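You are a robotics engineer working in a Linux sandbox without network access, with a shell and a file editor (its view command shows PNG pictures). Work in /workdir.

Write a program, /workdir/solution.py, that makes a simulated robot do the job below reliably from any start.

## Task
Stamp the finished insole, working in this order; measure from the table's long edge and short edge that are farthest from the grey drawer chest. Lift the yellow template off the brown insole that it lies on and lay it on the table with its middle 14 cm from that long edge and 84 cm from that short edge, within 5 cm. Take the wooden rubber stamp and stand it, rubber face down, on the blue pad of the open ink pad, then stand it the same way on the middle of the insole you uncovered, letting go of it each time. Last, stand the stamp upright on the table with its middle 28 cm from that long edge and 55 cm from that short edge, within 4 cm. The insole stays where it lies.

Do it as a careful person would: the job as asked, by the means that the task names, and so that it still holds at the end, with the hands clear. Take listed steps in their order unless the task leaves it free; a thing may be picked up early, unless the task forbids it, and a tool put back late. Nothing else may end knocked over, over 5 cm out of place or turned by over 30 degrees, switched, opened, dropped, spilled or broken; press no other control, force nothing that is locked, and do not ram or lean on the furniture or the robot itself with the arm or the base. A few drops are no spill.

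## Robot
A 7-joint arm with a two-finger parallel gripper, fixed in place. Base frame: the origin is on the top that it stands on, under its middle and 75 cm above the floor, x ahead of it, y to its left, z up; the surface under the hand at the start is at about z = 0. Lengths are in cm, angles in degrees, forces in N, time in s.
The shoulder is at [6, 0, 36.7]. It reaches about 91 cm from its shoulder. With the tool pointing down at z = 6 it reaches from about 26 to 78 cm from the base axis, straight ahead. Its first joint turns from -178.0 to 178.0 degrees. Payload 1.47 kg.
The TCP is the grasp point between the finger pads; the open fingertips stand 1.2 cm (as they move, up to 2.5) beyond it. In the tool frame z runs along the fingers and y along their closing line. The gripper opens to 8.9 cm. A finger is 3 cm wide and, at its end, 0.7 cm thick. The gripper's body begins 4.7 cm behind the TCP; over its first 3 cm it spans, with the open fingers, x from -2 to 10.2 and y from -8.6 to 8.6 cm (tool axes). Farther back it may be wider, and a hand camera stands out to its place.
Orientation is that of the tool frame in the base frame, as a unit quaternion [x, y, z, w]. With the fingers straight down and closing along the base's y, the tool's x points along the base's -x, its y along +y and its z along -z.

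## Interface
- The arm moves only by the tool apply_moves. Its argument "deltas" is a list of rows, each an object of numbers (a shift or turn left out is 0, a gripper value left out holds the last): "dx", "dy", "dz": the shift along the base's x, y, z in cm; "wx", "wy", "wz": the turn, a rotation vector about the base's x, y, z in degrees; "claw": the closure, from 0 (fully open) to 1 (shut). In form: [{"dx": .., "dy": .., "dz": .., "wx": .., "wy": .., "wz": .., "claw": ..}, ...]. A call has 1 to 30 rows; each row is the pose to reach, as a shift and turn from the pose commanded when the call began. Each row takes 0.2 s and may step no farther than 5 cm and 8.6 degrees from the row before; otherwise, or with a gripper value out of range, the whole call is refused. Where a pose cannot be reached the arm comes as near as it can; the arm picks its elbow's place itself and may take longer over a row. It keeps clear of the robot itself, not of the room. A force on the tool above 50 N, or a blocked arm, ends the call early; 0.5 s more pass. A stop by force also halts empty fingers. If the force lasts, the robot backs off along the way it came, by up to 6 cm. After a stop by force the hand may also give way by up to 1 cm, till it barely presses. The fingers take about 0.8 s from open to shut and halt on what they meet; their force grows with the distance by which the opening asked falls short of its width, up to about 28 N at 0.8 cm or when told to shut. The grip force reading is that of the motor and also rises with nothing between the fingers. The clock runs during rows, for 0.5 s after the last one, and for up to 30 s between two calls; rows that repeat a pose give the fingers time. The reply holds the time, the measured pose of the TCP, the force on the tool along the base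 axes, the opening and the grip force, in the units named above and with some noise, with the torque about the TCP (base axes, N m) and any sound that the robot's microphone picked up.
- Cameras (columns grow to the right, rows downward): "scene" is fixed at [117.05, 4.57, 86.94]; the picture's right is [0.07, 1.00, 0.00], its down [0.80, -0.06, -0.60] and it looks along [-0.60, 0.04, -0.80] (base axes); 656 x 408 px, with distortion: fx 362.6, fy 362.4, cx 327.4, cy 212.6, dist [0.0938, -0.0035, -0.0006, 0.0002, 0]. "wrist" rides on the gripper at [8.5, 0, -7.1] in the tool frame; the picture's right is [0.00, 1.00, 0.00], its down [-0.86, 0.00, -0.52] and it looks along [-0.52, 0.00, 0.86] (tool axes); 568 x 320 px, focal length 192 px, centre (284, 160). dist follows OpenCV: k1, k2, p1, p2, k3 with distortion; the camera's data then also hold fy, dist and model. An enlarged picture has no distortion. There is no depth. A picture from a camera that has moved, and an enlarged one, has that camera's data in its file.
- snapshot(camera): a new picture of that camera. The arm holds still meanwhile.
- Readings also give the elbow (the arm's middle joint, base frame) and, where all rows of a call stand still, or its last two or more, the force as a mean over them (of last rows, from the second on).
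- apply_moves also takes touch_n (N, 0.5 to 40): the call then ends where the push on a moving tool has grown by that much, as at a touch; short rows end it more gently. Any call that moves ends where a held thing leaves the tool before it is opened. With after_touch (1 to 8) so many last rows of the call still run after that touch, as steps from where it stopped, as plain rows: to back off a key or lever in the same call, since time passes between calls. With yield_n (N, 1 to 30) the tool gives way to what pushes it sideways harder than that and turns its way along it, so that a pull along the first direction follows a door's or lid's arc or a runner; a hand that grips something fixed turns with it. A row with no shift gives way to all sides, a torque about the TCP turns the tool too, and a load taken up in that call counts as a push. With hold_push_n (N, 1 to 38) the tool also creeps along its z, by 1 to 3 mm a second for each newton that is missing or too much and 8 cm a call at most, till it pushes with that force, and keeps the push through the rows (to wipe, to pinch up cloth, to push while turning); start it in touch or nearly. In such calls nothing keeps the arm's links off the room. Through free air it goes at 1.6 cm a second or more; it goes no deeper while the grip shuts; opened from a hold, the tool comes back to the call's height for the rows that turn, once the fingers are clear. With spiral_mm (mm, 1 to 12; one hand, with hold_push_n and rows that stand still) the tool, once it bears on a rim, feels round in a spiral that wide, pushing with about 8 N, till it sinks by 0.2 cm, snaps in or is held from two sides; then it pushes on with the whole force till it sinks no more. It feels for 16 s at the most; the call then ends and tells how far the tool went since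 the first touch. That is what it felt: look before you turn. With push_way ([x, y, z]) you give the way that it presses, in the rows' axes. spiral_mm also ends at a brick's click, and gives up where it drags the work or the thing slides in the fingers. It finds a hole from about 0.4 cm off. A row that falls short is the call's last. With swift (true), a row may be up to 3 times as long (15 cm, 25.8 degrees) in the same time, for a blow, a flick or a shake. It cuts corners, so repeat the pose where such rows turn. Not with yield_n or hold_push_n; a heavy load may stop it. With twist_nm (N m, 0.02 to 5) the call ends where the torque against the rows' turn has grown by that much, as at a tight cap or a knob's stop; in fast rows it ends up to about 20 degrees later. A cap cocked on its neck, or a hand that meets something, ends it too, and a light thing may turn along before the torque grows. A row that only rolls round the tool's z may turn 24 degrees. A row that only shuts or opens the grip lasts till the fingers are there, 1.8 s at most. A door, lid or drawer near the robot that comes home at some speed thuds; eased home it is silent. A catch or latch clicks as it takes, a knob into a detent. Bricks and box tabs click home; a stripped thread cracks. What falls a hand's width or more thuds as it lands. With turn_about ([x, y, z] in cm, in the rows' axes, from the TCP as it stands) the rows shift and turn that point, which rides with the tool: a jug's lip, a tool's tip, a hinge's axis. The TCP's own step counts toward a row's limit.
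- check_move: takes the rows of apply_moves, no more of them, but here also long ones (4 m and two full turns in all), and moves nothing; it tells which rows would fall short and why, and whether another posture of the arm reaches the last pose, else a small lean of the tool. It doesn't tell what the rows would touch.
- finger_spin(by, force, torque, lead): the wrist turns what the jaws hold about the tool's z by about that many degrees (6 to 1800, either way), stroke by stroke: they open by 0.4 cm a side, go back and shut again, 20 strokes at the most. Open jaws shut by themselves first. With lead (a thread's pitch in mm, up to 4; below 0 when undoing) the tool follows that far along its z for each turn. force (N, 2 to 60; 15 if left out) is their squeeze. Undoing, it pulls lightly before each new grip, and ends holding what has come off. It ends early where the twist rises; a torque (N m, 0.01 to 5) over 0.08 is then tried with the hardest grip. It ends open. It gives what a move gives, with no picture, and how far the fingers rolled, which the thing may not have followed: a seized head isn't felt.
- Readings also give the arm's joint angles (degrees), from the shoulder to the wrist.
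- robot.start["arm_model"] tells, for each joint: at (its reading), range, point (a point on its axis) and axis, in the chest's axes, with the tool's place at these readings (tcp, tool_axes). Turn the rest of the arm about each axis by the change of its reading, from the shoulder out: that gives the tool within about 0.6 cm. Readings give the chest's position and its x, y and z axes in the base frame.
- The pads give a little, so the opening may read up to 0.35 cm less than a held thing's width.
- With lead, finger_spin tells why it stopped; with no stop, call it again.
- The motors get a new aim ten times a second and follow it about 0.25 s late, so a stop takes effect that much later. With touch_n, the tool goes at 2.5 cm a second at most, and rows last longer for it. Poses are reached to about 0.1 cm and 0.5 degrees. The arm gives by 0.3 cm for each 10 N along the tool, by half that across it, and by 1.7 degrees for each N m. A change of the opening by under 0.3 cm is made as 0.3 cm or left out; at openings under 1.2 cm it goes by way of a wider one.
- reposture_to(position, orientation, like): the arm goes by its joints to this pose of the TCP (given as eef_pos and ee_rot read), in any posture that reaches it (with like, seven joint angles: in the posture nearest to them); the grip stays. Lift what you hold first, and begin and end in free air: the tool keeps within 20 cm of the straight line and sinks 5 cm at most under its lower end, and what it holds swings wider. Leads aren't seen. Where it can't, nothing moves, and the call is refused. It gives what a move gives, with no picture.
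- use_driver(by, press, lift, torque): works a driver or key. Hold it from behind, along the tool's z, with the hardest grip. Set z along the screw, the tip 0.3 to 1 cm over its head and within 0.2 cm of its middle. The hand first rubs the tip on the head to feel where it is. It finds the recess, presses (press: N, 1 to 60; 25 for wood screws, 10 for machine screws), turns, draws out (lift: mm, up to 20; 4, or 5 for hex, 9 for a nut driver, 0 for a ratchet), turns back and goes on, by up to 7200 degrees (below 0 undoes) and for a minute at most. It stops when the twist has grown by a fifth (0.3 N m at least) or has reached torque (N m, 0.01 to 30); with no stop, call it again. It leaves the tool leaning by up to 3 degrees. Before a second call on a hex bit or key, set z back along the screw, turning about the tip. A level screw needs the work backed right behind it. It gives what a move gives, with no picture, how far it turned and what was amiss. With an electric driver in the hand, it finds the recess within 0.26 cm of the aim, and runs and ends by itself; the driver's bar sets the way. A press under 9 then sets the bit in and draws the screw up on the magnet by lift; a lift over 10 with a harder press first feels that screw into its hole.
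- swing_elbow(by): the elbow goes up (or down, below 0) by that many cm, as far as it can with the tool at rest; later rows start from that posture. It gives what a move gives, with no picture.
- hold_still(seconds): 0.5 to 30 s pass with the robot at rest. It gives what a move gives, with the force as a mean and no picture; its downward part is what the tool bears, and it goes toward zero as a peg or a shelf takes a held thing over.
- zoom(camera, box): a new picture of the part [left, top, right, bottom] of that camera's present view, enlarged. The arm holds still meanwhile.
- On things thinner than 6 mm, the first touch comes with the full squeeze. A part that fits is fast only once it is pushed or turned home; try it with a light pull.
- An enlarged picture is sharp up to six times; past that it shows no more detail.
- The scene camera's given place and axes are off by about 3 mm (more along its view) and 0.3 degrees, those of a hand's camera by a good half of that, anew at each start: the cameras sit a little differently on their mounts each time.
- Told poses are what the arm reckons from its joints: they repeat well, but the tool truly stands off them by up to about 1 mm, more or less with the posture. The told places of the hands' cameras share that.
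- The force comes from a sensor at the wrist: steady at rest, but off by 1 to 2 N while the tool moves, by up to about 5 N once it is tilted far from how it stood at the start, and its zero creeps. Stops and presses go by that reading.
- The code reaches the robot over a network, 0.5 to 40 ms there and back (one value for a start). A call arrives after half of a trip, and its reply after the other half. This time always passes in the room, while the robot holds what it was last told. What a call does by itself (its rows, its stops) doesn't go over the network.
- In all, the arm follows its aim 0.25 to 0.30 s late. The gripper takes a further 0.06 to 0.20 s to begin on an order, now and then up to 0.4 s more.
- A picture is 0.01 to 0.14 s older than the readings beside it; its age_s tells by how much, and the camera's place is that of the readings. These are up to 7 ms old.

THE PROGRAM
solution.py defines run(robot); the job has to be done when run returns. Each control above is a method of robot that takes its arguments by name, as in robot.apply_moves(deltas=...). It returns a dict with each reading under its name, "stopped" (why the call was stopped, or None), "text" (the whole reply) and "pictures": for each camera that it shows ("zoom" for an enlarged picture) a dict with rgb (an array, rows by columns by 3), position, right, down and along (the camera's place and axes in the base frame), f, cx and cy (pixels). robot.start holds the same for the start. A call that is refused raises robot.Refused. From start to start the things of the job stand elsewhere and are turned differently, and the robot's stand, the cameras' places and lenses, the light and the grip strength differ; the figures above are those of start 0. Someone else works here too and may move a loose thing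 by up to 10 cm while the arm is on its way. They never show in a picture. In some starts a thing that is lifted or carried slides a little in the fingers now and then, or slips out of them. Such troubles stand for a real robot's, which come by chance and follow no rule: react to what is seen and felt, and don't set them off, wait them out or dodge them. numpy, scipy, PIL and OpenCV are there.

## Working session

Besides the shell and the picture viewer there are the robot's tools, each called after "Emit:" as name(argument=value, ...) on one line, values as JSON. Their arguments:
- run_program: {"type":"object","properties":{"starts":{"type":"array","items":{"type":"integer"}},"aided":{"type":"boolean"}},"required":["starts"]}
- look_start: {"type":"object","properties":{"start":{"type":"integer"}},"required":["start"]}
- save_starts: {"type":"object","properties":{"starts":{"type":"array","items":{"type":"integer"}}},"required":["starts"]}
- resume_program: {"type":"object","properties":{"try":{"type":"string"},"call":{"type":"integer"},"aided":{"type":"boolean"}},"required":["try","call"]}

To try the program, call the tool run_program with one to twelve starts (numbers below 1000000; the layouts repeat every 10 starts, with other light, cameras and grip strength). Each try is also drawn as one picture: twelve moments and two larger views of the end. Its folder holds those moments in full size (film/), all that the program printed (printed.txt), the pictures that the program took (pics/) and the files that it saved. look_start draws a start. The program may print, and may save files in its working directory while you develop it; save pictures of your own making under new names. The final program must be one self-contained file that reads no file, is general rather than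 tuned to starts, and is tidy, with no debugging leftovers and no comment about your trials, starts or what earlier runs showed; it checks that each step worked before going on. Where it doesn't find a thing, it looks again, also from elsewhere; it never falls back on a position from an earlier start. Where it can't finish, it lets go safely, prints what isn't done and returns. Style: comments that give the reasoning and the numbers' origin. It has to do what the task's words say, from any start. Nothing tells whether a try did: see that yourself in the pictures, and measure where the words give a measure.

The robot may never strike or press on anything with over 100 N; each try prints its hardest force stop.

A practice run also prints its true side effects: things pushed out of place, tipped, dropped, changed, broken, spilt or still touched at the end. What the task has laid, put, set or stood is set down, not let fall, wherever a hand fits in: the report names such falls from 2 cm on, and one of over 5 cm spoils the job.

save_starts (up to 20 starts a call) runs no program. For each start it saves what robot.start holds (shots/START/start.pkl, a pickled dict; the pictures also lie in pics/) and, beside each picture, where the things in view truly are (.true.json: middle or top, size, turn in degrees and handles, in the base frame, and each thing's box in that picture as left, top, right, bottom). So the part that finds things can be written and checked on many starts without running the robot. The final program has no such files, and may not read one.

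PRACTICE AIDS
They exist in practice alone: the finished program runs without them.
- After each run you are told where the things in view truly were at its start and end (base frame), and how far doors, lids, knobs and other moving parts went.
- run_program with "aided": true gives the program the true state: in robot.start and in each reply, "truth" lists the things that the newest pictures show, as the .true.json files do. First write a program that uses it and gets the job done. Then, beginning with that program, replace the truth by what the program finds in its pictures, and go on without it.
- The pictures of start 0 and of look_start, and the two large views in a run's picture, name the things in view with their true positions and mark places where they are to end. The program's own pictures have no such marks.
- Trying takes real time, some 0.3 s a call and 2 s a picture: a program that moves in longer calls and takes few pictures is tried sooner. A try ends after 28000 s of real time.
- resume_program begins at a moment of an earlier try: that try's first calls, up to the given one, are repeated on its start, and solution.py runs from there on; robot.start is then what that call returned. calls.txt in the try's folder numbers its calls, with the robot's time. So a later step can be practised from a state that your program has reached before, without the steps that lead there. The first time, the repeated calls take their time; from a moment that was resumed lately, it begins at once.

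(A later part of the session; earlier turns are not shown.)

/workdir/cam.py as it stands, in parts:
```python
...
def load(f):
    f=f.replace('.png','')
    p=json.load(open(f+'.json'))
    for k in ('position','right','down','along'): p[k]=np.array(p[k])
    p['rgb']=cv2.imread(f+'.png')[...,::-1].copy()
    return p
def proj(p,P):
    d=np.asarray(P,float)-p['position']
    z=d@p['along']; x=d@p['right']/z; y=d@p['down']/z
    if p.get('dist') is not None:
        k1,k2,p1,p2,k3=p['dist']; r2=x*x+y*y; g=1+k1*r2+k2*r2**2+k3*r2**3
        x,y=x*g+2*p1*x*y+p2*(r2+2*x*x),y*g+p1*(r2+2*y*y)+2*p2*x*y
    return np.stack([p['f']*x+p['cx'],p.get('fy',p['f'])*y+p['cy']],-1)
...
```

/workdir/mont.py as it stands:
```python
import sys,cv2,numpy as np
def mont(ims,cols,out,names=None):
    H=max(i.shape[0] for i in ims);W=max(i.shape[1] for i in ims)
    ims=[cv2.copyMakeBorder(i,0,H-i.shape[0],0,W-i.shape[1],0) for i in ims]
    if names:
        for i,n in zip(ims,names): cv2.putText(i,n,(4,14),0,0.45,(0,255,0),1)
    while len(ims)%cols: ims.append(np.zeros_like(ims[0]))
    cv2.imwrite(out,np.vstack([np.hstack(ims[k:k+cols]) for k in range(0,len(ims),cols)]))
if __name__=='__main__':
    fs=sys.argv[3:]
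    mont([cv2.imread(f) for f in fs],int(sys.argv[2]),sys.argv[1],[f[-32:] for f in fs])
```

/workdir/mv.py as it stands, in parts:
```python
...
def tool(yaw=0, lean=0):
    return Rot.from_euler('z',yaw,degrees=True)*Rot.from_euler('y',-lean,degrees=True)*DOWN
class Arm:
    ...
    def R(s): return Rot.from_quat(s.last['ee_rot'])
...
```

View /workdir/view/a.png

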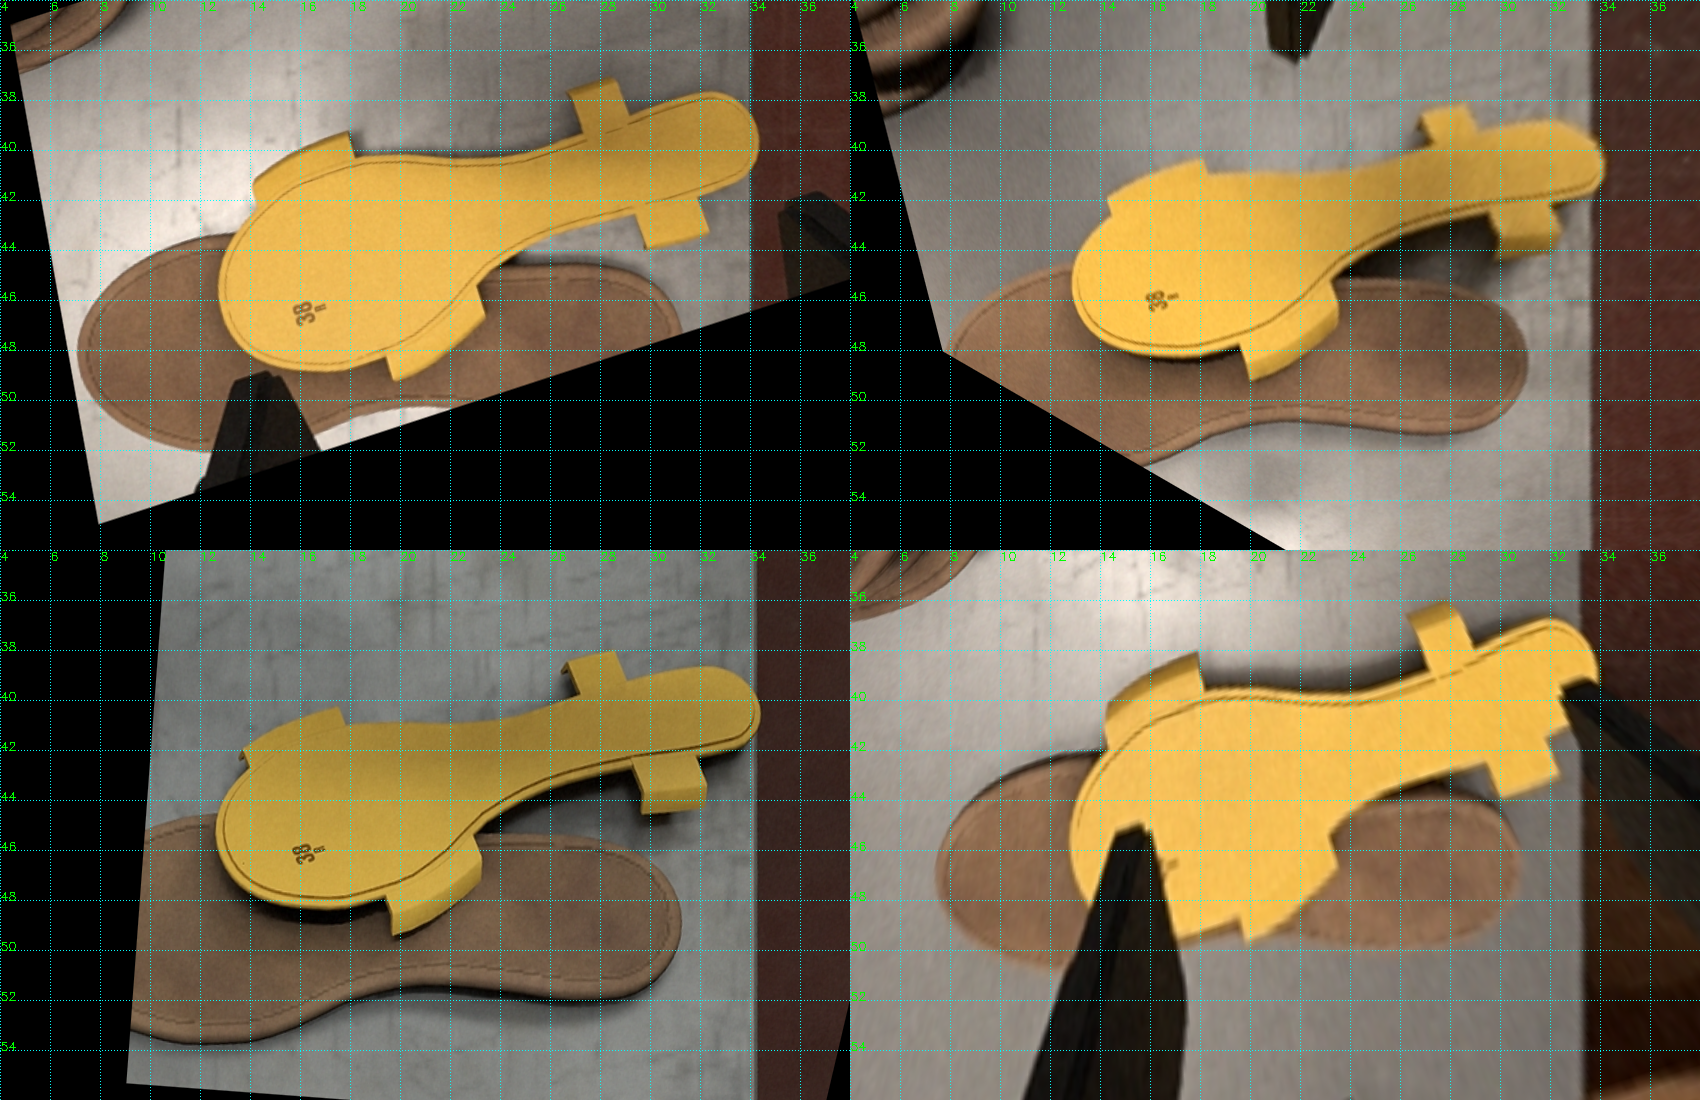

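Emit:
run_program(starts=[0])

```text
start 0: the program ran to its end; ended at 56 s after 46 calls; force stops 0; side effects: none; picture: runs/004_start0/film.png
truly, at the start (base frame, cm): right marking template middle [42.6, 23.8, 1.0], turned -72.0 degrees; table front strip top [20.0, 21.5, 0.0], turned 180.0 degrees; rubber stamp middle [70.4, 17.8, 3.9], turned -56.0 degrees; ink pad top [56.6, -5.4, 1.4], turned 82.0 degrees; right insole middle [48.1, 19.0, 0.6], turned -90.0 degrees; table marking spot top [73.0, 10.0, 0.0], turned 180.0 degrees; marked left insole middle [29.4, -4.5, 7.4], turned 86.0 degrees; marked left insole middle [29.7, -3.9, 6.8], turned 87.0 degrees; marked left insole middle [29.9, -4.5, 6.2], turned 87.0 degrees; marked left insole middle [30.7, -4.6, 4.9], turned 90.0 degrees; marked left insole middle [30.4, -3.2, 5.5], turned 91.0 degrees; marked left insole middle [30.9, -4.1, 4.3], turned 91.0 degrees; marked left insole middle [31.3, -5.0, 3.7], turned 93.0 degrees; marked left insole middle [31.9, -5.5, 3.1], turned 93.0 degrees; marked left insole middle [31.7, -4.9, 2.5], turned 91.0 degrees; tally counter count key middle [19.0, -21.4, 5.2], slid to -0.0 (shut 0.0, open 0.4)
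truly, at the end (base frame, cm): right marking template middle [42.6, 23.8, 1.0], turned -72.0 degrees; rubber stamp middle [70.4, 17.8, 3.9], turned -56.0 degrees; ink pad top [56.6, -5.4, 1.4], turned 82.0 degrees; right insole middle [48.1, 19.0, 0.6], turned -90.0 degrees; table marking spot top [73.0, 10.0, 0.0], turned 180.0 degrees; pen middle [65.8, 27.6, 0.5], turned -153.0 degrees; marked left insole middle [30.4, -3.2, 5.5], turned 91.0 degrees; marked left insole middle [29.7, -3.9, 6.8], turned 87.0 degrees; ink pad middle [53.0, -4.9, 0.8], turned 82.0 degrees; marked left insole middle [29.4, -4.5, 7.4], turned 86.0 degrees; marked left insole middle [29.9, -4.5, 6.2], turned 87.0 degrees; marked left insole middle [30.9, -4.1, 4.3], turned 91.0 degrees; marked left insole middle [32.4, -3.4, 1.8], turned 92.0 degrees; marked left insole middle [30.7, -4.6, 4.9], turned 90.0 degrees; marked left insole middle [31.3, -5.0, 3.7], turned 93.0 degrees; marked left insole middle [31.7, -4.9, 2.5], turned 91.0 degrees
truly, parts that move: tally counter count key slides from 0 (shut) to 4 (open) mm: -0 at the start, -0 to -0 on the way, -0 at the end
w lies on the row's line, as far along as the tool got []
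   claw 0.7 t: 33.7 | eef_pos: [60.03, 12.04, 2.53] | ee_rot: [-0.003, 1.0, 0.0, 0.0] | wrist_force: [-0.3, -0.7, 1.0] | ft_torque: [0.09, 0.01, 0.01] | grip_width: 2.65 | grip_force: 0.1 | joint angles: [-126.0, -60.6, 133.6, 101.5, 60.2, 46.6, 156.1] | elbow: [25.12, 19.8, 47.9] | joints allow a turn about the tool's z of: [20.0, -360.0] | chest position: [0.01, -0.01, 36.69] | chest axes: [[1.0, 0.0, 0.0],
[60.02, 12.05, 2.53] [0.0, -0.4, 0.7]
go [60.  12.   3.5] -> [59.93, 11.93, 3.5] [0.5, -0.3, 0.1] 1.32 0.1 None []
go [60 12  0] -> [59.97, 12.07, 2.55] [-0.2, -0.3, 0.4] 1.32 0.0 stopped in row 5: the force on the tool changed by as much as was asked; the commanded pose now lies on the row's line, as far along as the tool got []
   claw 0.85 t: 38.3 | eef_pos: [59.97, 12.07, 2.55] | ee_rot: [0.001, 1.0, 0.0, 0.0] | wrist_force: [-0.2, -0.3, 0.4] | ft_torque: [0.07, -0.03, 0.01] | grip_width: 1.32 | grip_force: 0.0 | joint angles: [-125.6, -60.7, 133.2, 101.6, 60.6, 46.8, 156.4] | elbow: [24.99, 20.01, 47.9] | joints allow a turn about the tool's z of: [20.0, -360.0] | chest position: [0.01, -0.01, 36.69] | chest axes: [[1.0, 0.0, 0.0]
[59.96, 11.94, 2.54] [-0.2, -0.5, 0.3]
go [60.  12.   3.5] -> [59.97, 11.89, 3.48] [0.5, 0.0, 0.0] 0.0 20.7 None []
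go [60 12  0] -> [60.0, 11.95, 2.46] [0.2, 0.2, 0.6] 0.0 20.3 stopped in row 5: the force on the tool changed by as much as was asked; the commanded pose now lies on the row's line, as far along as the tool got []
   claw 1 t: 42.9 | eef_pos: [60.0, 11.95, 2.46] | ee_rot: [0.001, 1.0, 0.0, 0.0] | wrist_force: [0.2, 0.2, 0.6] | ft_torque: [0.0, 0.06, 0.01] | grip_width: 0.0 | grip_force: 20.3 | joint angles: [-125.6, -61.1, 133.0, 101.5, 61.0, 47.1, 156.1] | elbow: [25.11, 19.98, 47.69] | joints allow a turn about the tool's z of: [20.0, -360.0] | chest position: [0.01, -0.01, 36.69] | chest axes: [[1.0, 0.0, 0.0], [0
[60.0, 11.93, 2.46] [0.5, 0.0, 0.2]
go [60 12  8] -> [60.01, 11.94, 7.99] [0.4, 0.1, 0.3] 7.56 0.0 None []
go [64 15  7] -> [64.0, 15.08, 7.0] [-0.4, -0.1, 0.5] 8.83 0.0 None []
go [66 17 14] -> [65.98, 16.96, 14.03] [-0.1, -0.4, 0.6] 8.83 0.0 None []
go [66 10 16] -> [65.99, 10.01, 15.95] [0.2, 0.1, 0.7] 8.83 0.0 None []
go [69 14 10] -> [69.08, 13.95, 9.98] [0.7, -0.2, 0.0] 8.83 0.2 None []
go [66 10 20] -> [65.94, 9.99, 20.06] [0.3, -0.4, -0.2] 8.83 0.0 None []
go [48 19 20] -> [48.01, 19.02, 19.98] [0.6, 0.3, -0.4] 8.83 0.1 None []
```

```bash
cd /workdir; grep -E "^go" runs/004_start0/printed.txt | cut -c1-110; ls runs/004_start0/pics | grep png; P=runs/004_start0/pics; python3 mont.py view/a.png 2 $(ls $P/*.png | tail -5)
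```

```text
go [ 33.9 -14.7  30. ] -> [33.82, -14.73, 30.05] [0.0, -0.4, -0.1] 8.88 0.0 None []
go [60 12 25] -> [60.05, 11.91, 25.1] [-0.1, 0.0, 0.2] 8.88 0.0 None []
go [60.  12.   3.5] -> [60.03, 12.12, 3.43] [0.6, 0.1, 0.3] 8.88 0.0 None []
go [60 12  0] -> [60.08, 12.1, 1.26] [0.3, -0.1, 0.6] 8.88 0.4 stopped in row 9: the force on the tool changed
go [60.  12.   3.5] -> [59.92, 11.93, 3.44] [0.3, 0.2, 0.7] 7.07 0.0 None []
go [60 12  0] -> [60.02, 12.0, 1.88] [0.0, 0.0, 0.9] 7.13 0.2 stopped in row 8: the force on the tool changed 
go [60.  12.   3.5] -> [59.92, 12.05, 3.47] [0.4, -0.2, 0.4] 5.81 0.1 None []
go [60 12  0] -> [59.94, 12.01, 2.19] [-0.5, -0.1, 0.9] 5.81 0.0 stopped in row 7: the force on the tool chang
go [60.  12.   3.5] -> [59.97, 12.05, 3.43] [-0.1, -0.1, 0.1] 4.48 0.1 None []
go [60 12  0] -> [60.02, 11.92, 2.38] [-0.4, 0.3, 1.0] 4.48 0.1 stopped in row 6: the force on the tool change
go [60.  12.   3.5] -> [59.98, 12.03, 3.49] [0.2, 0.3, 0.0] 3.48 0.0 None []
go [60 12  0] -> [60.03, 12.01, 2.52] [-0.3, -0.2, 0.9] 3.48 0.0 stopped in row 5: the force on the tool chang
go [60.  12.   3.5] -> [59.98, 12.05, 3.49] [0.1, -0.1, 0.0] 2.65 0.0 None []
go [60 12  0] -> [60.03, 12.04, 2.53] [-0.3, -0.7, 1.0] 2.65 0.1 stopped in row 5: the force on the tool chang
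go [60.  12.   3.5] -> [59.93, 11.93, 3.5] [0.5, -0.3, 0.1] 1.32 0.1 None []
go [60 12  0] -> [59.97, 12.07, 2.55] [-0.2, -0.3, 0.4] 1.32 0.0 stopped in row 5: the force on the tool chang
go [60.  12.   3.5] -> [59.97, 11.89, 3.48] [0.5, 0.0, 0.0] 0.0 20.7 None []
go [60 12  0] -> [60.0, 11.95, 2.46] [0.2, 0.2, 0.6] 0.0 20.3 stopped in row 5: the force on the tool changed 
go [60 12  8] -> [60.01, 11.94, 7.99] [0.4, 0.1, 0.3] 7.56 0.0 None []
go [64 15  7] -> [64.0, 15.08, 7.0] [-0.4, -0.1, 0.5] 8.83 0.0 None []
go [66 17 14] -> [65.98, 16.96, 14.03] [-0.1, -0.4, 0.6] 8.83 0.0 None []
go [66 10 16] -> [65.99, 10.01, 15.95] [0.2, 0.1, 0.7] 8.83 0.0 None []
go [69 14 10] -> [69.08, 13.95, 9.98] [0.7, -0.2, 0.0] 8.83 0.2 None []
go [66 10 20] -> [65.94, 9.99, 20.06] [0.3, -0.4, -0.2] 8.83 0.0 None []
go [48 19 20] -> [48.01, 19.02, 19.98] [0.6, 0.3, -0.4] 8.83 0.1 None []
000_scene.png
000_wrist.png
045_zoom.png
047_zoom.png
050_wrist.png
051_zoom.png
055_wrist.png
```

View /workdir/view/a.png

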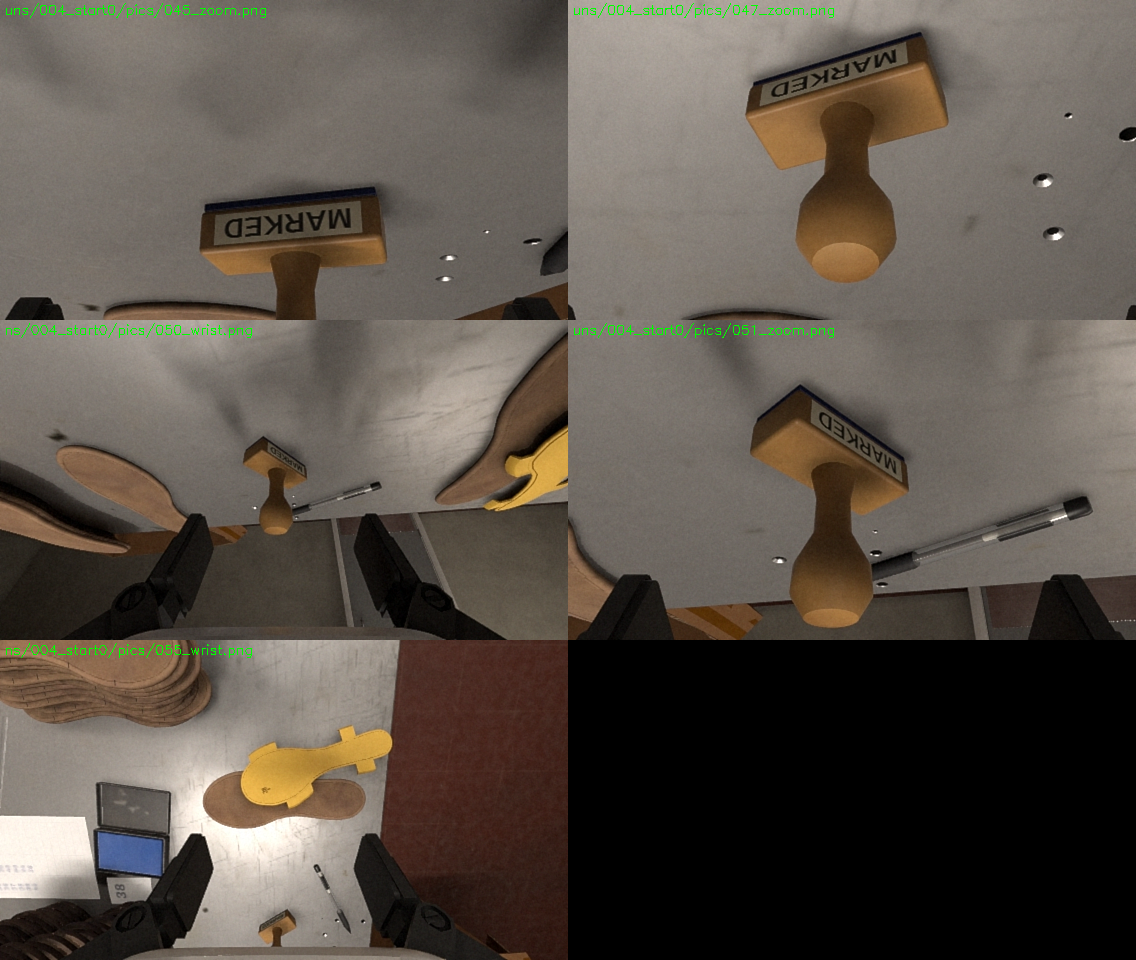

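```bash
cd /workdir; cat > t_prof.py <<'EOF'
from cam import *
from mont import mont
from scipy.optimize import minimize
P='runs/004_start0/pics/'
pics=[load(P+n) for n in ('047_zoom','051_zoom','045_zoom')]+[load('runs/003_start0/pics/044_zoom')]
def parts(q):
    x,y,yaw,zb,zt=q[:5]; prof=q[5:].reshape(-1,2)
    c,s=np.cos(np.radians(yaw)),np.sin(np.radians(yaw))
    B=np.array([[a*3.1,b*1.4,z] for a in(-1,1) for b in(-1,1) for z in (zb,zt)])
    t=np.linspace(0,2*np.pi,24,endpoint=False)
    rings=[np.c_[r*np.cos(t),r*np.sin(t),np.full(24,z)] for z,r in prof]
    ps=[B]+[np.vstack(rings[i:i+2]) for i in range(len(rings)-1)]
    M=np.array([[c,-s,0],[s,c,0],[0,0,1]])
    return [p@M.T+[x,y,0] for p in ps],[r@M.T+[x,y,0] for r in rings]
def draw(q):
    ims=[]
    for p in pics:
        im=cv2.resize(p['rgb'][...,::-1],None,fx=2,fy=2,interpolation=cv2.INTER_CUBIC)
        ps,rings=parts(q)
        m=np.zeros(im.shape[:2],np.uint8)
        for a in ps: cv2.fillConvexPoly(m,cv2.convexHull((proj(p,a)*2*16-8).astype(np.int32)),255,shift=4)
        cv2.drawContours(im,cv2.findContours(m,cv2.RETR_LIST,cv2.CHAIN_APPROX_NONE)[0],-1,(0,255,0),1)
        for r in rings[-3:]: cv2.polylines(im,[(proj(p,r)*2).astype(np.int32)],True,(255,0,0))
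        for u in proj(p,ps[0]): cv2.circle(im,tuple((u*2).astype(int)),2,(0,0,255),-1)
        ims.append(im[:700,300:1000])
    mont(ims,2,'view/a.png')
draw(np.array([70.4,17.8,-56,0.3,1.9, 1.9,0.9, 3.0,0.62, 4.3,0.62, 5.5,1.15, 6.4,1.35, 7.2,1.2, 7.7,0.8]))
EOF
python3 t_prof.py
```

```text
(no output)
```

View /workdir/view/a.png

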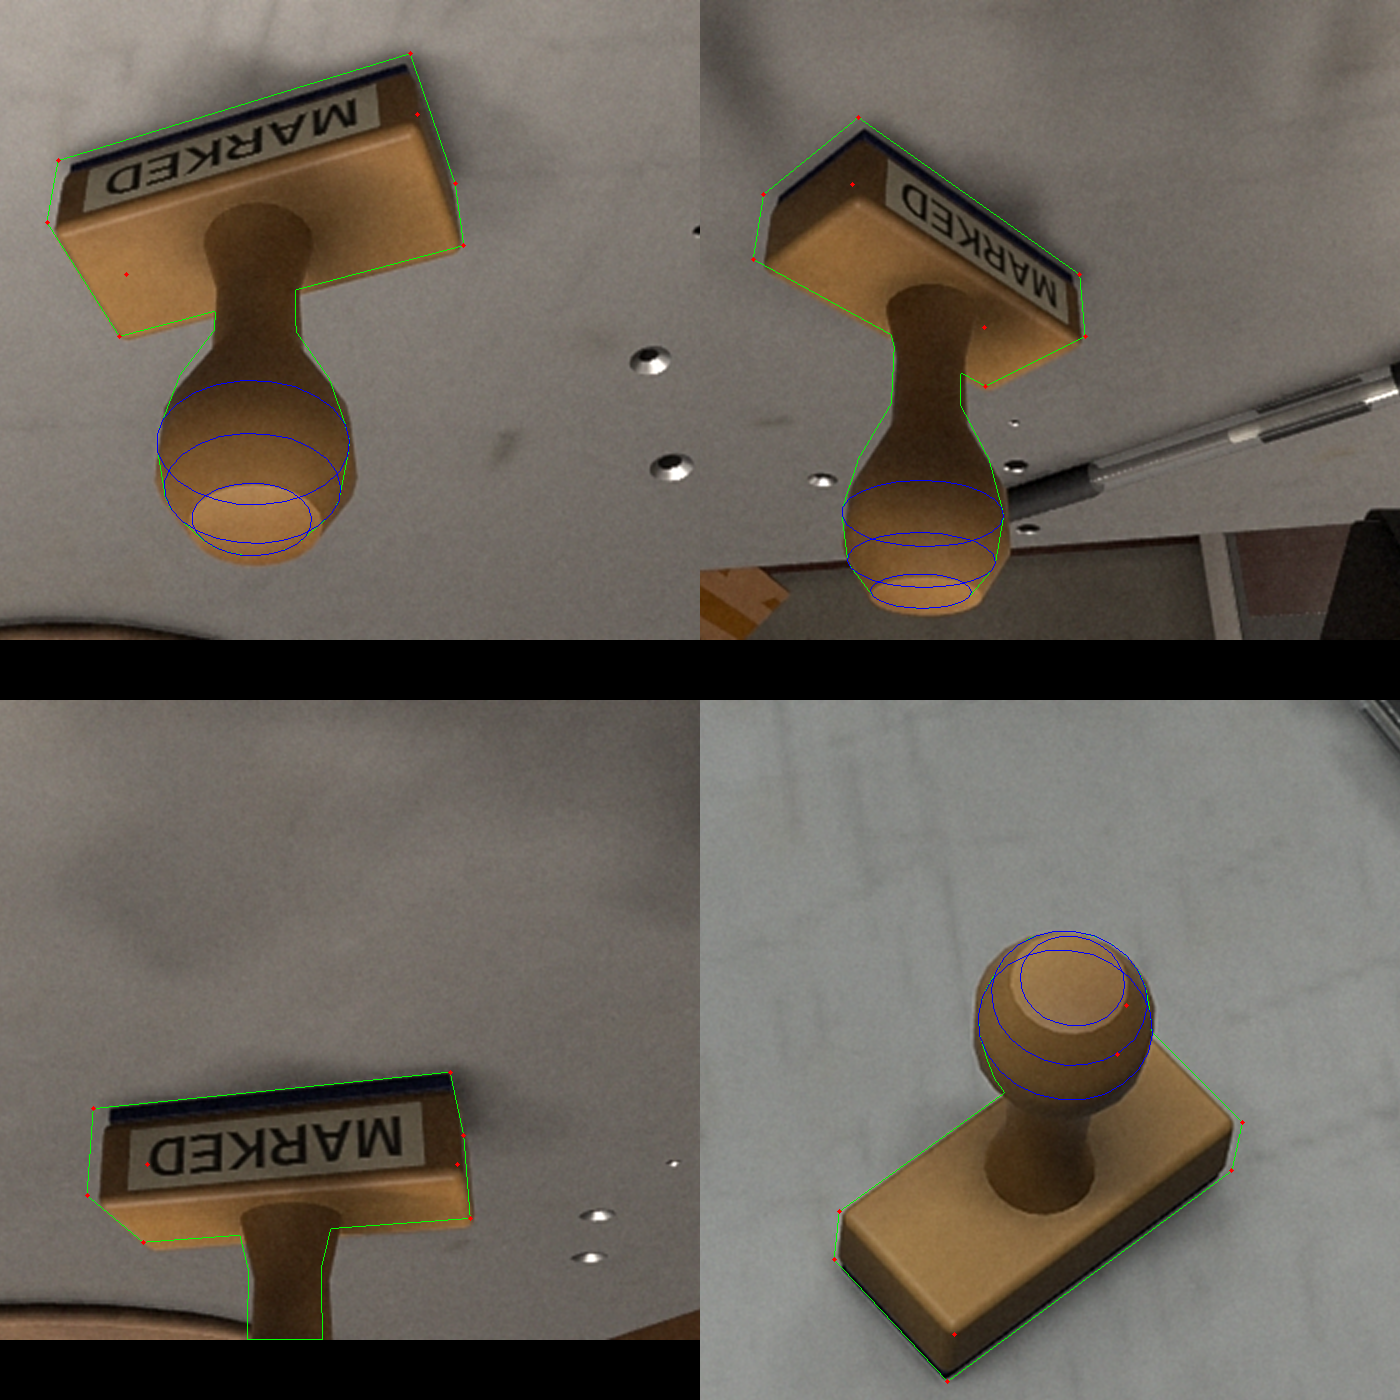

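```bash
cd /workdir; cat > aided.py <<'EOF'
import json
def wrap(a,p=360): return (a+p/2)%p-p/2
def dirv(y): return np.array([np.cos(np.radians(y)),np.sin(np.radians(y)),0])
class A2(Arm):
    def __init__(s,robot):
        super().__init__(robot); s.T={}; s.n=0; s.note(robot.start); s.yaw=0; s.lean=0
    def note(s,r):
        for t in r.get('truth',[]):
            n=t['name']+('_top' if 'top' in t else '')
            if n in('right marking template','rubber stamp','ink pad_top','right insole'):
                c=np.array(t.get('centre',t.get('top'))); 
                if n in s.T and (np.linalg.norm(c-s.T[n][0])>0.15 or abs(wrap(t['yaw']-s.T[n][1]))>2 or t.get('tilt')!=s.T[n][2]): print('      *',n,c,t['yaw'],t.get('tilt'),'rel',np.round(c-r['eef_pos'],1))
                s.T[n]=(c,t['yaw'],t.get('tilt'))
    def call(s,tag,rows,**kw):
        r=s.last=s.r.apply_moves(deltas=rows,**kw)
        extra=[k for k in r if k not in s.r.start and 'joints allow' not in k]
        print(tag,r['t'],r['eef_pos'],r['wrist_force'],r['grip_width'],r['grip_force'],'j',np.round(r['joint angles']).astype(int),'elb',np.round(r['elbow']),(r['stopped'] or '')[:70],{k:r[k] for k in extra})
        s.note(r)
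    def to(s,tag,p,yaw=None,lean=None,claw=None,step=4.0,**kw):
        yaw=s.yaw if yaw is None else yaw; lean=s.lean if lean is None else lean
        p0,R0=s.p,s.R; p=np.array(p,float)
        n=max(1,int(np.ceil(max(np.linalg.norm(p-p0)/step,np.hypot(yaw-s.yaw,lean-s.lean)/7.5))))
        poses=[(p0+(p-p0)*k/n,tool(s.yaw+(yaw-s.yaw)*k/n,s.lean+(lean-s.lean)*k/n)) for k in range(1,n+1)]
        for i in range(0,n,20):
            rows=[dict(zip(('dx','dy','dz','wx','wy','wz'),map(float,np.r_[q-s.p,(R*s.R.inv()).as_rotvec(degrees=True)]))) for q,R in poses[i:i+20]]
            if claw is not None:
                for r in rows: r['claw']=claw
            s.call(tag,rows,**kw)
        s.yaw,s.lean=yaw,lean
    def claw(s,c): s.call('claw',[{'claw':c}])
    def pic(s,tag):
        r=s.r.snapshot(camera='wrist'); s.note(r)
        pickle.dump(dict(pic=r['pictures']['wrist'],T=dict(s.T),p=r['eef_pos'],q=r['ee_rot'],w=r['grip_width']),open(f'd{s.n:02d}_{tag}.pkl','wb')); s.n+=1
        print('pic',tag)
def run(robot):
    a=A2(robot); T=a.T
    a.to('up',[a.p[0],a.p[1],34])
    a.to('survey',[60,8,45],100,-15); a.pic('survey')
    c,y,_=T['right marking template']
    yaw=y+180
    a.to('look',c+dirv(yaw)*9+[0,0,20],yaw,-25); a.pic('tlook')
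    for _ in range(2):
        c,y,_=T['right marking template']; yaw=a.yaw+wrap(y+180-a.yaw)
        w=c+dirv(yaw)*2.7; w[2]=0
        a.to('hover',w+[0,0,10],yaw,0,claw=0.38)
    a.pic('thover')
    a.to('down',w+[0,0,4.5]); a.to('down',w+[0,0,2.7],step=0.5,touch_n=4)
    a.claw(1); a.pic('tgrip')
    a.to('lift',w+[0,0,7],step=1.5); a.pic('theld')
    yaw=122; g=np.array([31,22,0])+dirv(yaw)*2.7
    a.to('carry',g+[0,0,7],yaw,step=3)
    a.to('down',g+[0,0,4.2]); a.to('down',g+[0,0,2],step=0.4,touch_n=3)
    a.claw(0.38); a.to('up',g+[0,0,14])
    a.to('look',[46,24,24],110,-20,claw=0); a.pic('ilook')
    for k,goal in enumerate(('ink pad_top','right insole',None)):
        for _ in range(2):
            c,y,_=T['rubber stamp']; az=np.degrees(np.arctan2(c[1],c[0]))
            lean=-15 if np.hypot(*c[:2])>72 else 0
            yaw=az+180; knob=c+[0,0,2.5]
            z=tool(yaw,lean).apply([0,0,1])
            a.to('over',knob-z*12,yaw,lean,claw=0)
        a.pic('slook%d'%k)
        a.to('hover',knob-z*6); a.pic('shover%d'%k)
        c,y,_=T['rubber stamp']; knob=c+[0,0,2.5]
        a.to('down',knob-z*0.3,step=2); a.claw(1); a.pic('sgrip%d'%k)
        a.to('lift',a.p+[0,0,5],step=1.5); a.pic('sheld%d'%k)
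        for _ in range(2):
            g,gy,_=T[goal] if goal else (np.array([60,7,0]),y,0)
            g=np.array([g[0],g[1],1.4 if k==0 else 0.6 if k==1 else 0])
            yaw2=yaw+wrap(gy-y,180); z=tool(yaw2,lean).apply([0,0,1])
            q=g+[0,0,6.4]-z*0.3
            a.to('carry',q+[0,0,4],yaw2,step=3)
        a.pic('scarry%d'%k)
        a.to('down',q+[0,0,1]); a.to('down',q-[0,0,1],step=0.3,touch_n=3)
        a.claw(0.2); a.to('up',a.p-z*10,claw=0.0); a.pic('sdone%d'%k)
    a.to('end',a.p+[0,0,10])
    print({k:v for k,v in T.items()})
EOF
cat mv.py aided.py > solution.py
```

```text
(no output)
```

Emit:
run_program(starts=[3], aided=true)

```text
start 3: the program crashed; ended at 3 s after 3 calls; force stops 0; side effects: none; picture: runs/005_start3/film.png
truly, at the start (base frame, cm): right marking template middle [42.5, 23.8, 1.0], turned -72.0 degrees; table front strip top [20.0, 21.5, 0.0], turned -180.0 degrees; rubber stamp middle [79.7, 19.1, 3.9], turned 31.0 degrees; ink pad top [49.0, -0.4, 1.4], turned -180.0 degrees; right insole middle [48.1, 19.0, 0.6], turned -90.0 degrees; table marking spot top [73.0, 10.0, 0.0], turned -180.0 degrees; ink pad middle [49.0, -4.0, 0.8], turned -180.0 degrees; wedge insole middle [72.8, -16.6, 13.6], turned 157.0 degrees; wedge insole middle [73.4, -15.8, 12.9], turned 158.0 degrees; paper slip middle [64.0, -7.5, 0.1], its own corners [[66.5, -3.8, 0.0], [61.5, -3.8, 0.0], [61.5, -11.2, 0.0], [66.5, -11.2, 0.0]], 100% lying open; wedge insole middle [74.0, -15.3, 12.1], turned 160.0 degrees; wedge insole middle [74.5, -14.3, 11.4], turned 163.0 degrees; wedge insole middle [75.0, -12.4, 9.9], turned 165.0 degrees; wedge insole middle [75.3, -10.9, 9.2], turned 167.0 degrees; wedge insole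 middle [75.2, -13.6, 10.7], turned 162.0 degrees; wedge insole middle [75.9, -10.0, 8.5], turned 167.0 degrees
truly, at the end (base frame, cm): right marking template middle [42.5, 23.8, 1.0], turned -72.0 degrees; table front strip top [20.0, 21.5, 0.0], turned -180.0 degrees; rubber stamp middle [79.7, 19.1, 3.9], turned 31.0 degrees; ink pad top [49.0, -0.4, 1.4], turned -180.0 degrees; right insole middle [48.1, 19.0, 0.6], turned -90.0 degrees; table marking spot top [73.0, 10.0, 0.0], turned -180.0 degrees; wedge insole middle [72.8, -16.6, 13.6], turned 157.0 degrees; wedge insole middle [73.4, -15.8, 12.9], turned 158.0 degrees; wedge insole middle [74.0, -15.3, 12.1], turned 160.0 degrees; wedge insole middle [74.5, -14.3, 11.4], turned 163.0 degrees; wedge insole middle [75.2, -13.6, 10.7], turned 162.0 degrees; wedge insole middle [75.0, -12.4, 9.9], turned 165.0 degrees; wedge insole middle [75.3, -10.9, 9.2], turned 167.0 degrees; wedge insole middle [75.9, -10.0, 8.5], turned 167.0 degrees; wedge insole middle [75.6, -10.2, 7.8], turned 170.0 degrees; wedge insole middle [76.4, -9.4, 7.0], turned 169.0 degrees
up 1.2 [53.39, -2.15, 34.07] [-0.1, 0.0, -0.4] 8.89 0.0 j [ -83   38   98  112  -39   77 -153] elb [ 13. -17.  60.]  {}
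survey 3.3 [56.36, 2.45, 38.91] [0.0, 0.2, -0.3] 8.89 0.0 j [ -39   88  132   87  -89  139 -175] elb [ 31. -15.  41.]  {'out of reach, approached as far as the arm can': 'row 7 (row 7: joint 7 at its end (1 is at the shoulder); short by 0.8 cm and 5.0 degrees)'}
Traceback (most recent call last):
  File "solution.py", line 68, in run
    a.to('survey',[60,8,45],100,-15); a.pic('survey')
                                      ~~~~~^^^^^^^^^^
  File "solution.py", line 63, in pic
    pickle.dump(dict(pic=r['pictures']['wrist'],T=dict(s.T),p=r['eef_pos'],q=r['ee_rot'],w=r['grip_width']),open(f'd{s.n:02d}_{tag}.pkl','wb')); s.n+=1
                                                              ~^^^^^^^^^^^
KeyError: 'eef_pos'
```

```bash
cd /workdir; python3 -c "
import json,pickle
for i in range(20):
    d=pickle.load(open(f'shots/{i}/start.pkl','rb'))
    print(i,d['eef_pos'],d['joint angles'],d['elbow'])
"
cat > kin.py <<'EOF'
import pickle,numpy as np
from scipy.spatial.transform import Rotation as Rot
from scipy.optimize import least_squares
from mv import tool
d=pickle.load(open('shots/0/start.pkl','rb')); m=d['arm_model']
def fk(q):
    R=Rot.identity(); t=np.zeros(3); pts=[]
    for a,a0,p,ax in zip(q,m['at'],m['point'],m['axis']):
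        r=Rot.from_rotvec(np.array(ax)*(a-a0),degrees=True); p=np.array(p)
        pts.append(R.apply(p)+t+[0,0,36.7])
        t=R.apply(p-r.apply(p))+t; R=R*r
    return R.apply(m['tcp'])+t+[0,0,36.7], R*Rot.from_matrix(np.array(m['tool_axes']).T), pts
def ik(p,R,q0):
    def f(q):
        a,b,_=fk(q); return np.r_[a-p,(b*R.inv()).as_rotvec(degrees=True),0.05*q[2]]
    r=least_squares(f,q0); return r.x.round(),r.cost
if __name__=='__main__':
    for p,y,l in [((45,10,35),100,0),((45,10,40),90,-15),((45,10,35),180,0),((60,8,45),100,-15),((41,26,3),108,0),((80,19,6),193,-15),((50,0,8),180,0),((30,23,3),122,0)]:
        q,c=ik(np.array(p),tool(y,l),np.array([10,0,0,120,0,60,90.]));print(p,y,l,q,c,np.round(fk(q)[2][3]))
EOF
python3 kin.py
```

```text
0 [33.86, -14.73, 21.69] [-56.7, -23.1, 30.2, 156.6, 16.2, 44.7, 139.7] [4.21, 7.6, 65.4]
1 [44.21, 29.92, 29.7] [26.5, 4.8, 11.9, 116.5, -1.2, 58.9, -141.1] [12.31, 4.3, 65.5]
2 [33.41, 23.21, 25.72] [44.7, -16.0, -4.3, 145.7, -1.5, 50.2, -138.5] [4.1, -2.41, 66.32]
3 [53.39, -2.18, 23.02] [-77.1, 42.4, 84.4, 120.9, -48.2, 64.0, -148.6] [15.6, -18.5, 58.0]
4 [41.63, 32.06, 29.92] [34.9, 3.5, 7.2, 117.7, -0.6, 58.8, -137.6] [11.29, 4.49, 65.59]
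5 [52.08, -11.76, 19.96] [7.6, 12.3, -22.3, 125.5, 6.8, 43.3, 160.8] [17.19, -0.48, 64.29]
6 [48.37, 22.65, 28.16] [8.4, 5.1, 20.2, 119.0, -2.1, 56.3, -150.3] [13.2, 2.91, 65.52]
7 [32.46, 25.64, 23.26] [38.5, -11.4, 5.6, 146.0, 1.7, 45.3, -137.2] [5.18, -0.01, 66.5]
8 [52.94, 7.09, 23.86] [-66.2, 40.4, 84.7, 120.5, -45.9, 64.0, -138.7] [18.59, -15.62, 58.7]
9 [32.71, 40.34, 29.38] [51.4, 4.6, 5.2, 117.2, -0.5, 58.3, -123.1] [10.28, 6.19, 65.5]
10 [53.42, -1.22, 21.72] [-74.5, 42.1, 81.9, 121.6, -48.8, 62.0, -147.0] [16.42, -18.08, 57.99]
11 [46.15, -3.74, 30.52] [83.1, 60.7, -110.7, 127.7, 54.8, 86.9, 130.9] [13.8, 23.9, 52.7]
12 [53.29, 3.66, 22.24] [-68.8, 40.2, 81.8, 121.5, -46.7, 61.4, -142.5] [17.9, -16.29, 58.58]
13 [23.58, 43.61, 29.74] [62.7, 1.9, 5.4, 119.8, -0.3, 58.4, -111.8] [8.4, 5.69, 65.79]
14 [38.55, 22.99, 26.09] [39.9, -8.6, -4.5, 137.8, -0.9, 50.8, -143.9] [6.89, 0.21, 66.49]
15 [34.05, 28.81, 27.53] [39.1, -9.2, 6.6, 135.8, 1.2, 53.4, -135.1] [5.99, 0.79, 66.5]
16 [52.56, -9.48, 22.29] [14.6, 9.9, -26.8, 124.4, 6.0, 46.9, 164.2] [15.9, 0.09, 64.8]
17 [44.16, -13.92, 29.35] [-108.7, -53.2, 71.9, 129.2, 50.8, 79.3, 119.8] [18.0, 19.71, 55.61]
18 [35.95, -16.19, 21.16] [-59.7, -16.4, 32.2, 152.4, 13.0, 42.4, 141.8] [6.4, 4.9, 66.09]
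19 [40.7, 15.39, 25.57] [75.4, -18.1, -50.1, 141.3, -17.6, 52.0, -142.0] [8.39, -6.7, 65.59]
(45, 10, 35) 100 0 [ 14. -14.   0. 127.   0.  66.  94.] 2.654510980389646e-26 [ 4. -0. 66.]
(45, 10, 40) 90 -15 [ 22. -11.   0. 116. -14.  80. 115.] 4.877779018512426e-19 [ 6. -0. 66.]
(45, 10, 35) 180 0 [ 14. -14.   0. 127.   0.  66.  14.] 1.284629753566207e-26 [ 4. -0. 66.]
(60, 8, 45) 100 -15 [ 15.  15.   0.  79. -15.  87.  96.] 5.8132313233014925e-28 [18.  3. 64.]
(41, 26, 3) 108 0 [ 37.  32.   0. 134.   0.  15. 109.] 1.0055307699311246e-27 [22. 12. 59.]
(80, 19, 6) 193 -15 [14. 74. -0. 48. -1. 43.  2.] 8.553554604105231e-26 [35.  7. 40.]
(50, 0, 8) 180 0 [ -0.  23.   0. 135.   0.  22.  -0.] 7.337574969159707e-24 [22.  0. 62.]
(30, 23, 3) 122 0 [ 44.  23.  -0. 154.   0.   3. 102.] 1.816514167656625e-20 [18. 11. 62.]
```

```bash
cd /workdir; python3 - <<'EOF'
s=open('aided.py').read()
s=s.replace("p=r['eef_pos'],q=r['ee_rot'],w=r['grip_width']","p=s.last['eef_pos'],q=s.last['ee_rot'],w=s.last['grip_width']")
s=s.replace("    a.to('survey',[60,8,45]","    a.last=robot.reposture_to(position=[45,10,38],orientation=tool(100,0).as_quat().tolist(),like=[13,-12,0,122,0,68,93]); a.yaw=100; print(a.last['text'])\n    a.to('survey',[60,8,45]")
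open('aided.py','w').write(s)
EOF
cat mv.py aided.py > solution.py
```

```text
(no output)
```

Emit:
run_program(starts=[3], aided=true)

```text
start 3: the program ran to its end; ended at 77 s after 77 calls; force stops 0; side effects: none; picture: runs/006_start3/film.png
truly, at the start (base frame, cm): right marking template middle [42.5, 23.8, 1.0], turned -72.0 degrees; table front strip top [20.0, 21.5, 0.0], turned -180.0 degrees; rubber stamp middle [79.7, 19.1, 3.9], turned 31.0 degrees; ink pad top [49.0, -0.4, 1.4], turned -180.0 degrees; right insole middle [48.1, 19.0, 0.6], turned -90.0 degrees; table marking spot top [73.0, 10.0, 0.0], turned -180.0 degrees; ink pad middle [49.0, -4.0, 0.8], turned -180.0 degrees; wedge insole middle [72.8, -16.6, 13.6], turned 157.0 degrees; wedge insole middle [73.4, -15.8, 12.9], turned 158.0 degrees; paper slip middle [64.0, -7.5, 0.1], its own corners [[66.5, -3.8, 0.0], [61.5, -3.8, 0.0], [61.5, -11.2, 0.0], [66.5, -11.2, 0.0]], 100% lying open; wedge insole middle [74.0, -15.3, 12.1], turned 160.0 degrees; wedge insole middle [74.5, -14.3, 11.4], turned 163.0 degrees; wedge insole middle [75.0, -12.4, 9.9], turned 165.0 degrees; wedge insole middle [75.3, -10.9, 9.2], turned 167.0 degrees; wedge insole middle [75.2, -13.6, 10.7], turned 162.0 degrees; wedge insole middle [75.9, -10.0, 8.5], turned 167.0 degrees
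truly, at the end (base frame, cm): right marking template middle [28.7, 20.2, 0.5], turned -56.0 degrees; table front strip top [20.0, 21.5, 0.0], turned -180.0 degrees; rubber stamp middle [60.0, 7.3, 3.9], turned -89.0 degrees; ink pad top [49.1, -0.4, 1.4], turned -180.0 degrees; right insole middle [47.5, 18.9, 0.6], turned -88.0 degrees; table marking spot top [73.0, 10.0, 0.0], turned -180.0 degrees; wedge insole middle [75.3, -10.9, 9.2], turned 167.0 degrees; wedge insole middle [75.9, -10.0, 8.5], turned 167.0 degrees; wedge insole middle [75.0, -12.4, 9.9], turned 165.0 degrees; wedge insole middle [73.4, -15.8, 12.9], turned 158.0 degrees; wedge insole middle [72.8, -16.6, 13.6], turned 157.0 degrees; wedge insole middle [74.5, -14.3, 11.4], turned 163.0 degrees; wedge insole middle [74.0, -15.3, 12.1], turned 160.0 degrees; wedge insole middle [75.6, -10.2, 7.8], turned 170.0 degrees; wedge insole middle [75.2, -13.6, 10.7], turned 162.0 degrees; ink pad middle [49.1, -4.0, 0.8], turned -180.0 degrees
1 -0.2 -3. ]
up 58.6 [47.56, 18.86, 17.65] [0.1, 0.2, -0.1] 8.86 0.0 j [ 13  11  12 131  -4  38 116] elb [16.  3. 65.]  {}
pic sdone1
over 62.1 [47.75, 18.74, 19.14] [0.1, 0.3, -0.2] 8.86 0.1 j [  2  10  22 130  -6  41   7] elb [16.  2. 65.]  {}
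over 62.9 [47.7, 18.73, 19.0] [0.3, 0.3, -0.4] 8.86 0.1 j [  2  10  22 130  -6  40   8] elb [16.  2. 65.]  {}
pic slook2
hover 63.8 [47.67, 18.75, 13.17] [0.3, 0.2, 0.0] 8.86 0.0 j [  4  19  20 131 -11  32  11] elb [20.  3. 63.]  {}
pic shover2
down 65.0 [47.7, 18.58, 7.37] [-0.2, -0.1, -0.1] 8.86 0.0 j [  7  27  15 131 -18  24  16] elb [24.  4. 60.]  {}
claw 66.3 [47.68, 18.58, 7.35] [0.1, 0.1, 0.1] 2.48 25.1 j [  8  27  15 131 -18  24  16] elb [24.  4. 60.]  {'mean force': [0.06, 0.08, -0.07]}
pic sgrip2
lift 67.7 [47.7, 18.58, 12.36] [0.0, 0.0, -0.7] 2.48 25.1 j [  5  19  19 132 -13  30  12] elb [20.  3. 63.]  {}
      * rubber stamp [47.7 18.7  9.7] -88.0 4 rel [ 0.   0.1 -2.7]
pic sheld2
carry 69.5 [60.0, 7.05, 10.68] [-0.2, 0.5, -0.4] 2.48 24.7 j [ -8  34  16 110 -14  38  -5] elb [27. -1. 58.]  {}
      * rubber stamp [60.   7.1  8. ] -88.0 4 rel [ 0.   0.  -2.7]
carry 70.2 [59.96, 7.02, 10.66] [0.2, 0.1, -0.8] 2.48 24.4 j [ -7  34  16 111 -15  37  -4] elb [27. -1. 58.]  {}
pic scarry2
down 71.1 [60.0, 6.98, 7.78] [-0.1, 0.2, -0.7] 2.48 25.0 j [ -6  38  14 110 -16  34  -3] elb [28. -1. 57.]  {}
      * rubber stamp [60.   7.   5.1] -88.0 4 rel [ 0.   0.  -2.7]
down 72.7 [60.04, 6.96, 6.77] [0.4, 0.3, 0.4] 2.48 24.9 j [ -6  39  14 110 -16  33  -3] elb [28. -1. 56.] stopped in row 5: the force on the tool changed by as much as was aske {'stopped in row 5': "the force on the tool changed by as much as was asked; the commanded pose now lies on the row's line, as far along as the tool got"}
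      * rubber stamp [60.   7.   4.1] -89.0 4 rel [-0.   0.  -2.7]
claw 74.2 [60.02, 6.96, 6.74] [0.3, 0.3, -0.2] 7.1 0.0 j [ -6  39  14 110 -16  33  -3] elb [28. -1. 56.]  {'mean force': [0.23, 0.3, 0.0]}
      * rubber stamp [60.   7.3  3.9] -89.0 0 rel [-0.   0.3 -2.8]
up 75.3 [60.01, 6.96, 16.78] [0.7, -0.2, -0.6] 8.89 0.1 j [ -9  27  18 110 -11  45  -6] elb [24. -1. 60.]  {}
pic sdone2
end 76.5 [60.04, 6.99, 26.8] [0.2, 0.4, -0.2] 8.89 0.1 j [-10  18  19 105  -7  58  -9] elb [20. -1. 63.]  {}
{'right marking template': (array([28.7, 20.2,  0.5]), -56.0, 1), 'rubber stamp': (array([60. ,  7.3,  3.9]), -89.0, 0), 'ink pad_top': (array([49.1, -0.4,  1.4]), -180.0, None), 'right insole': (array([47.5, 18.9,  0.6]), -88.0, 0)}
```

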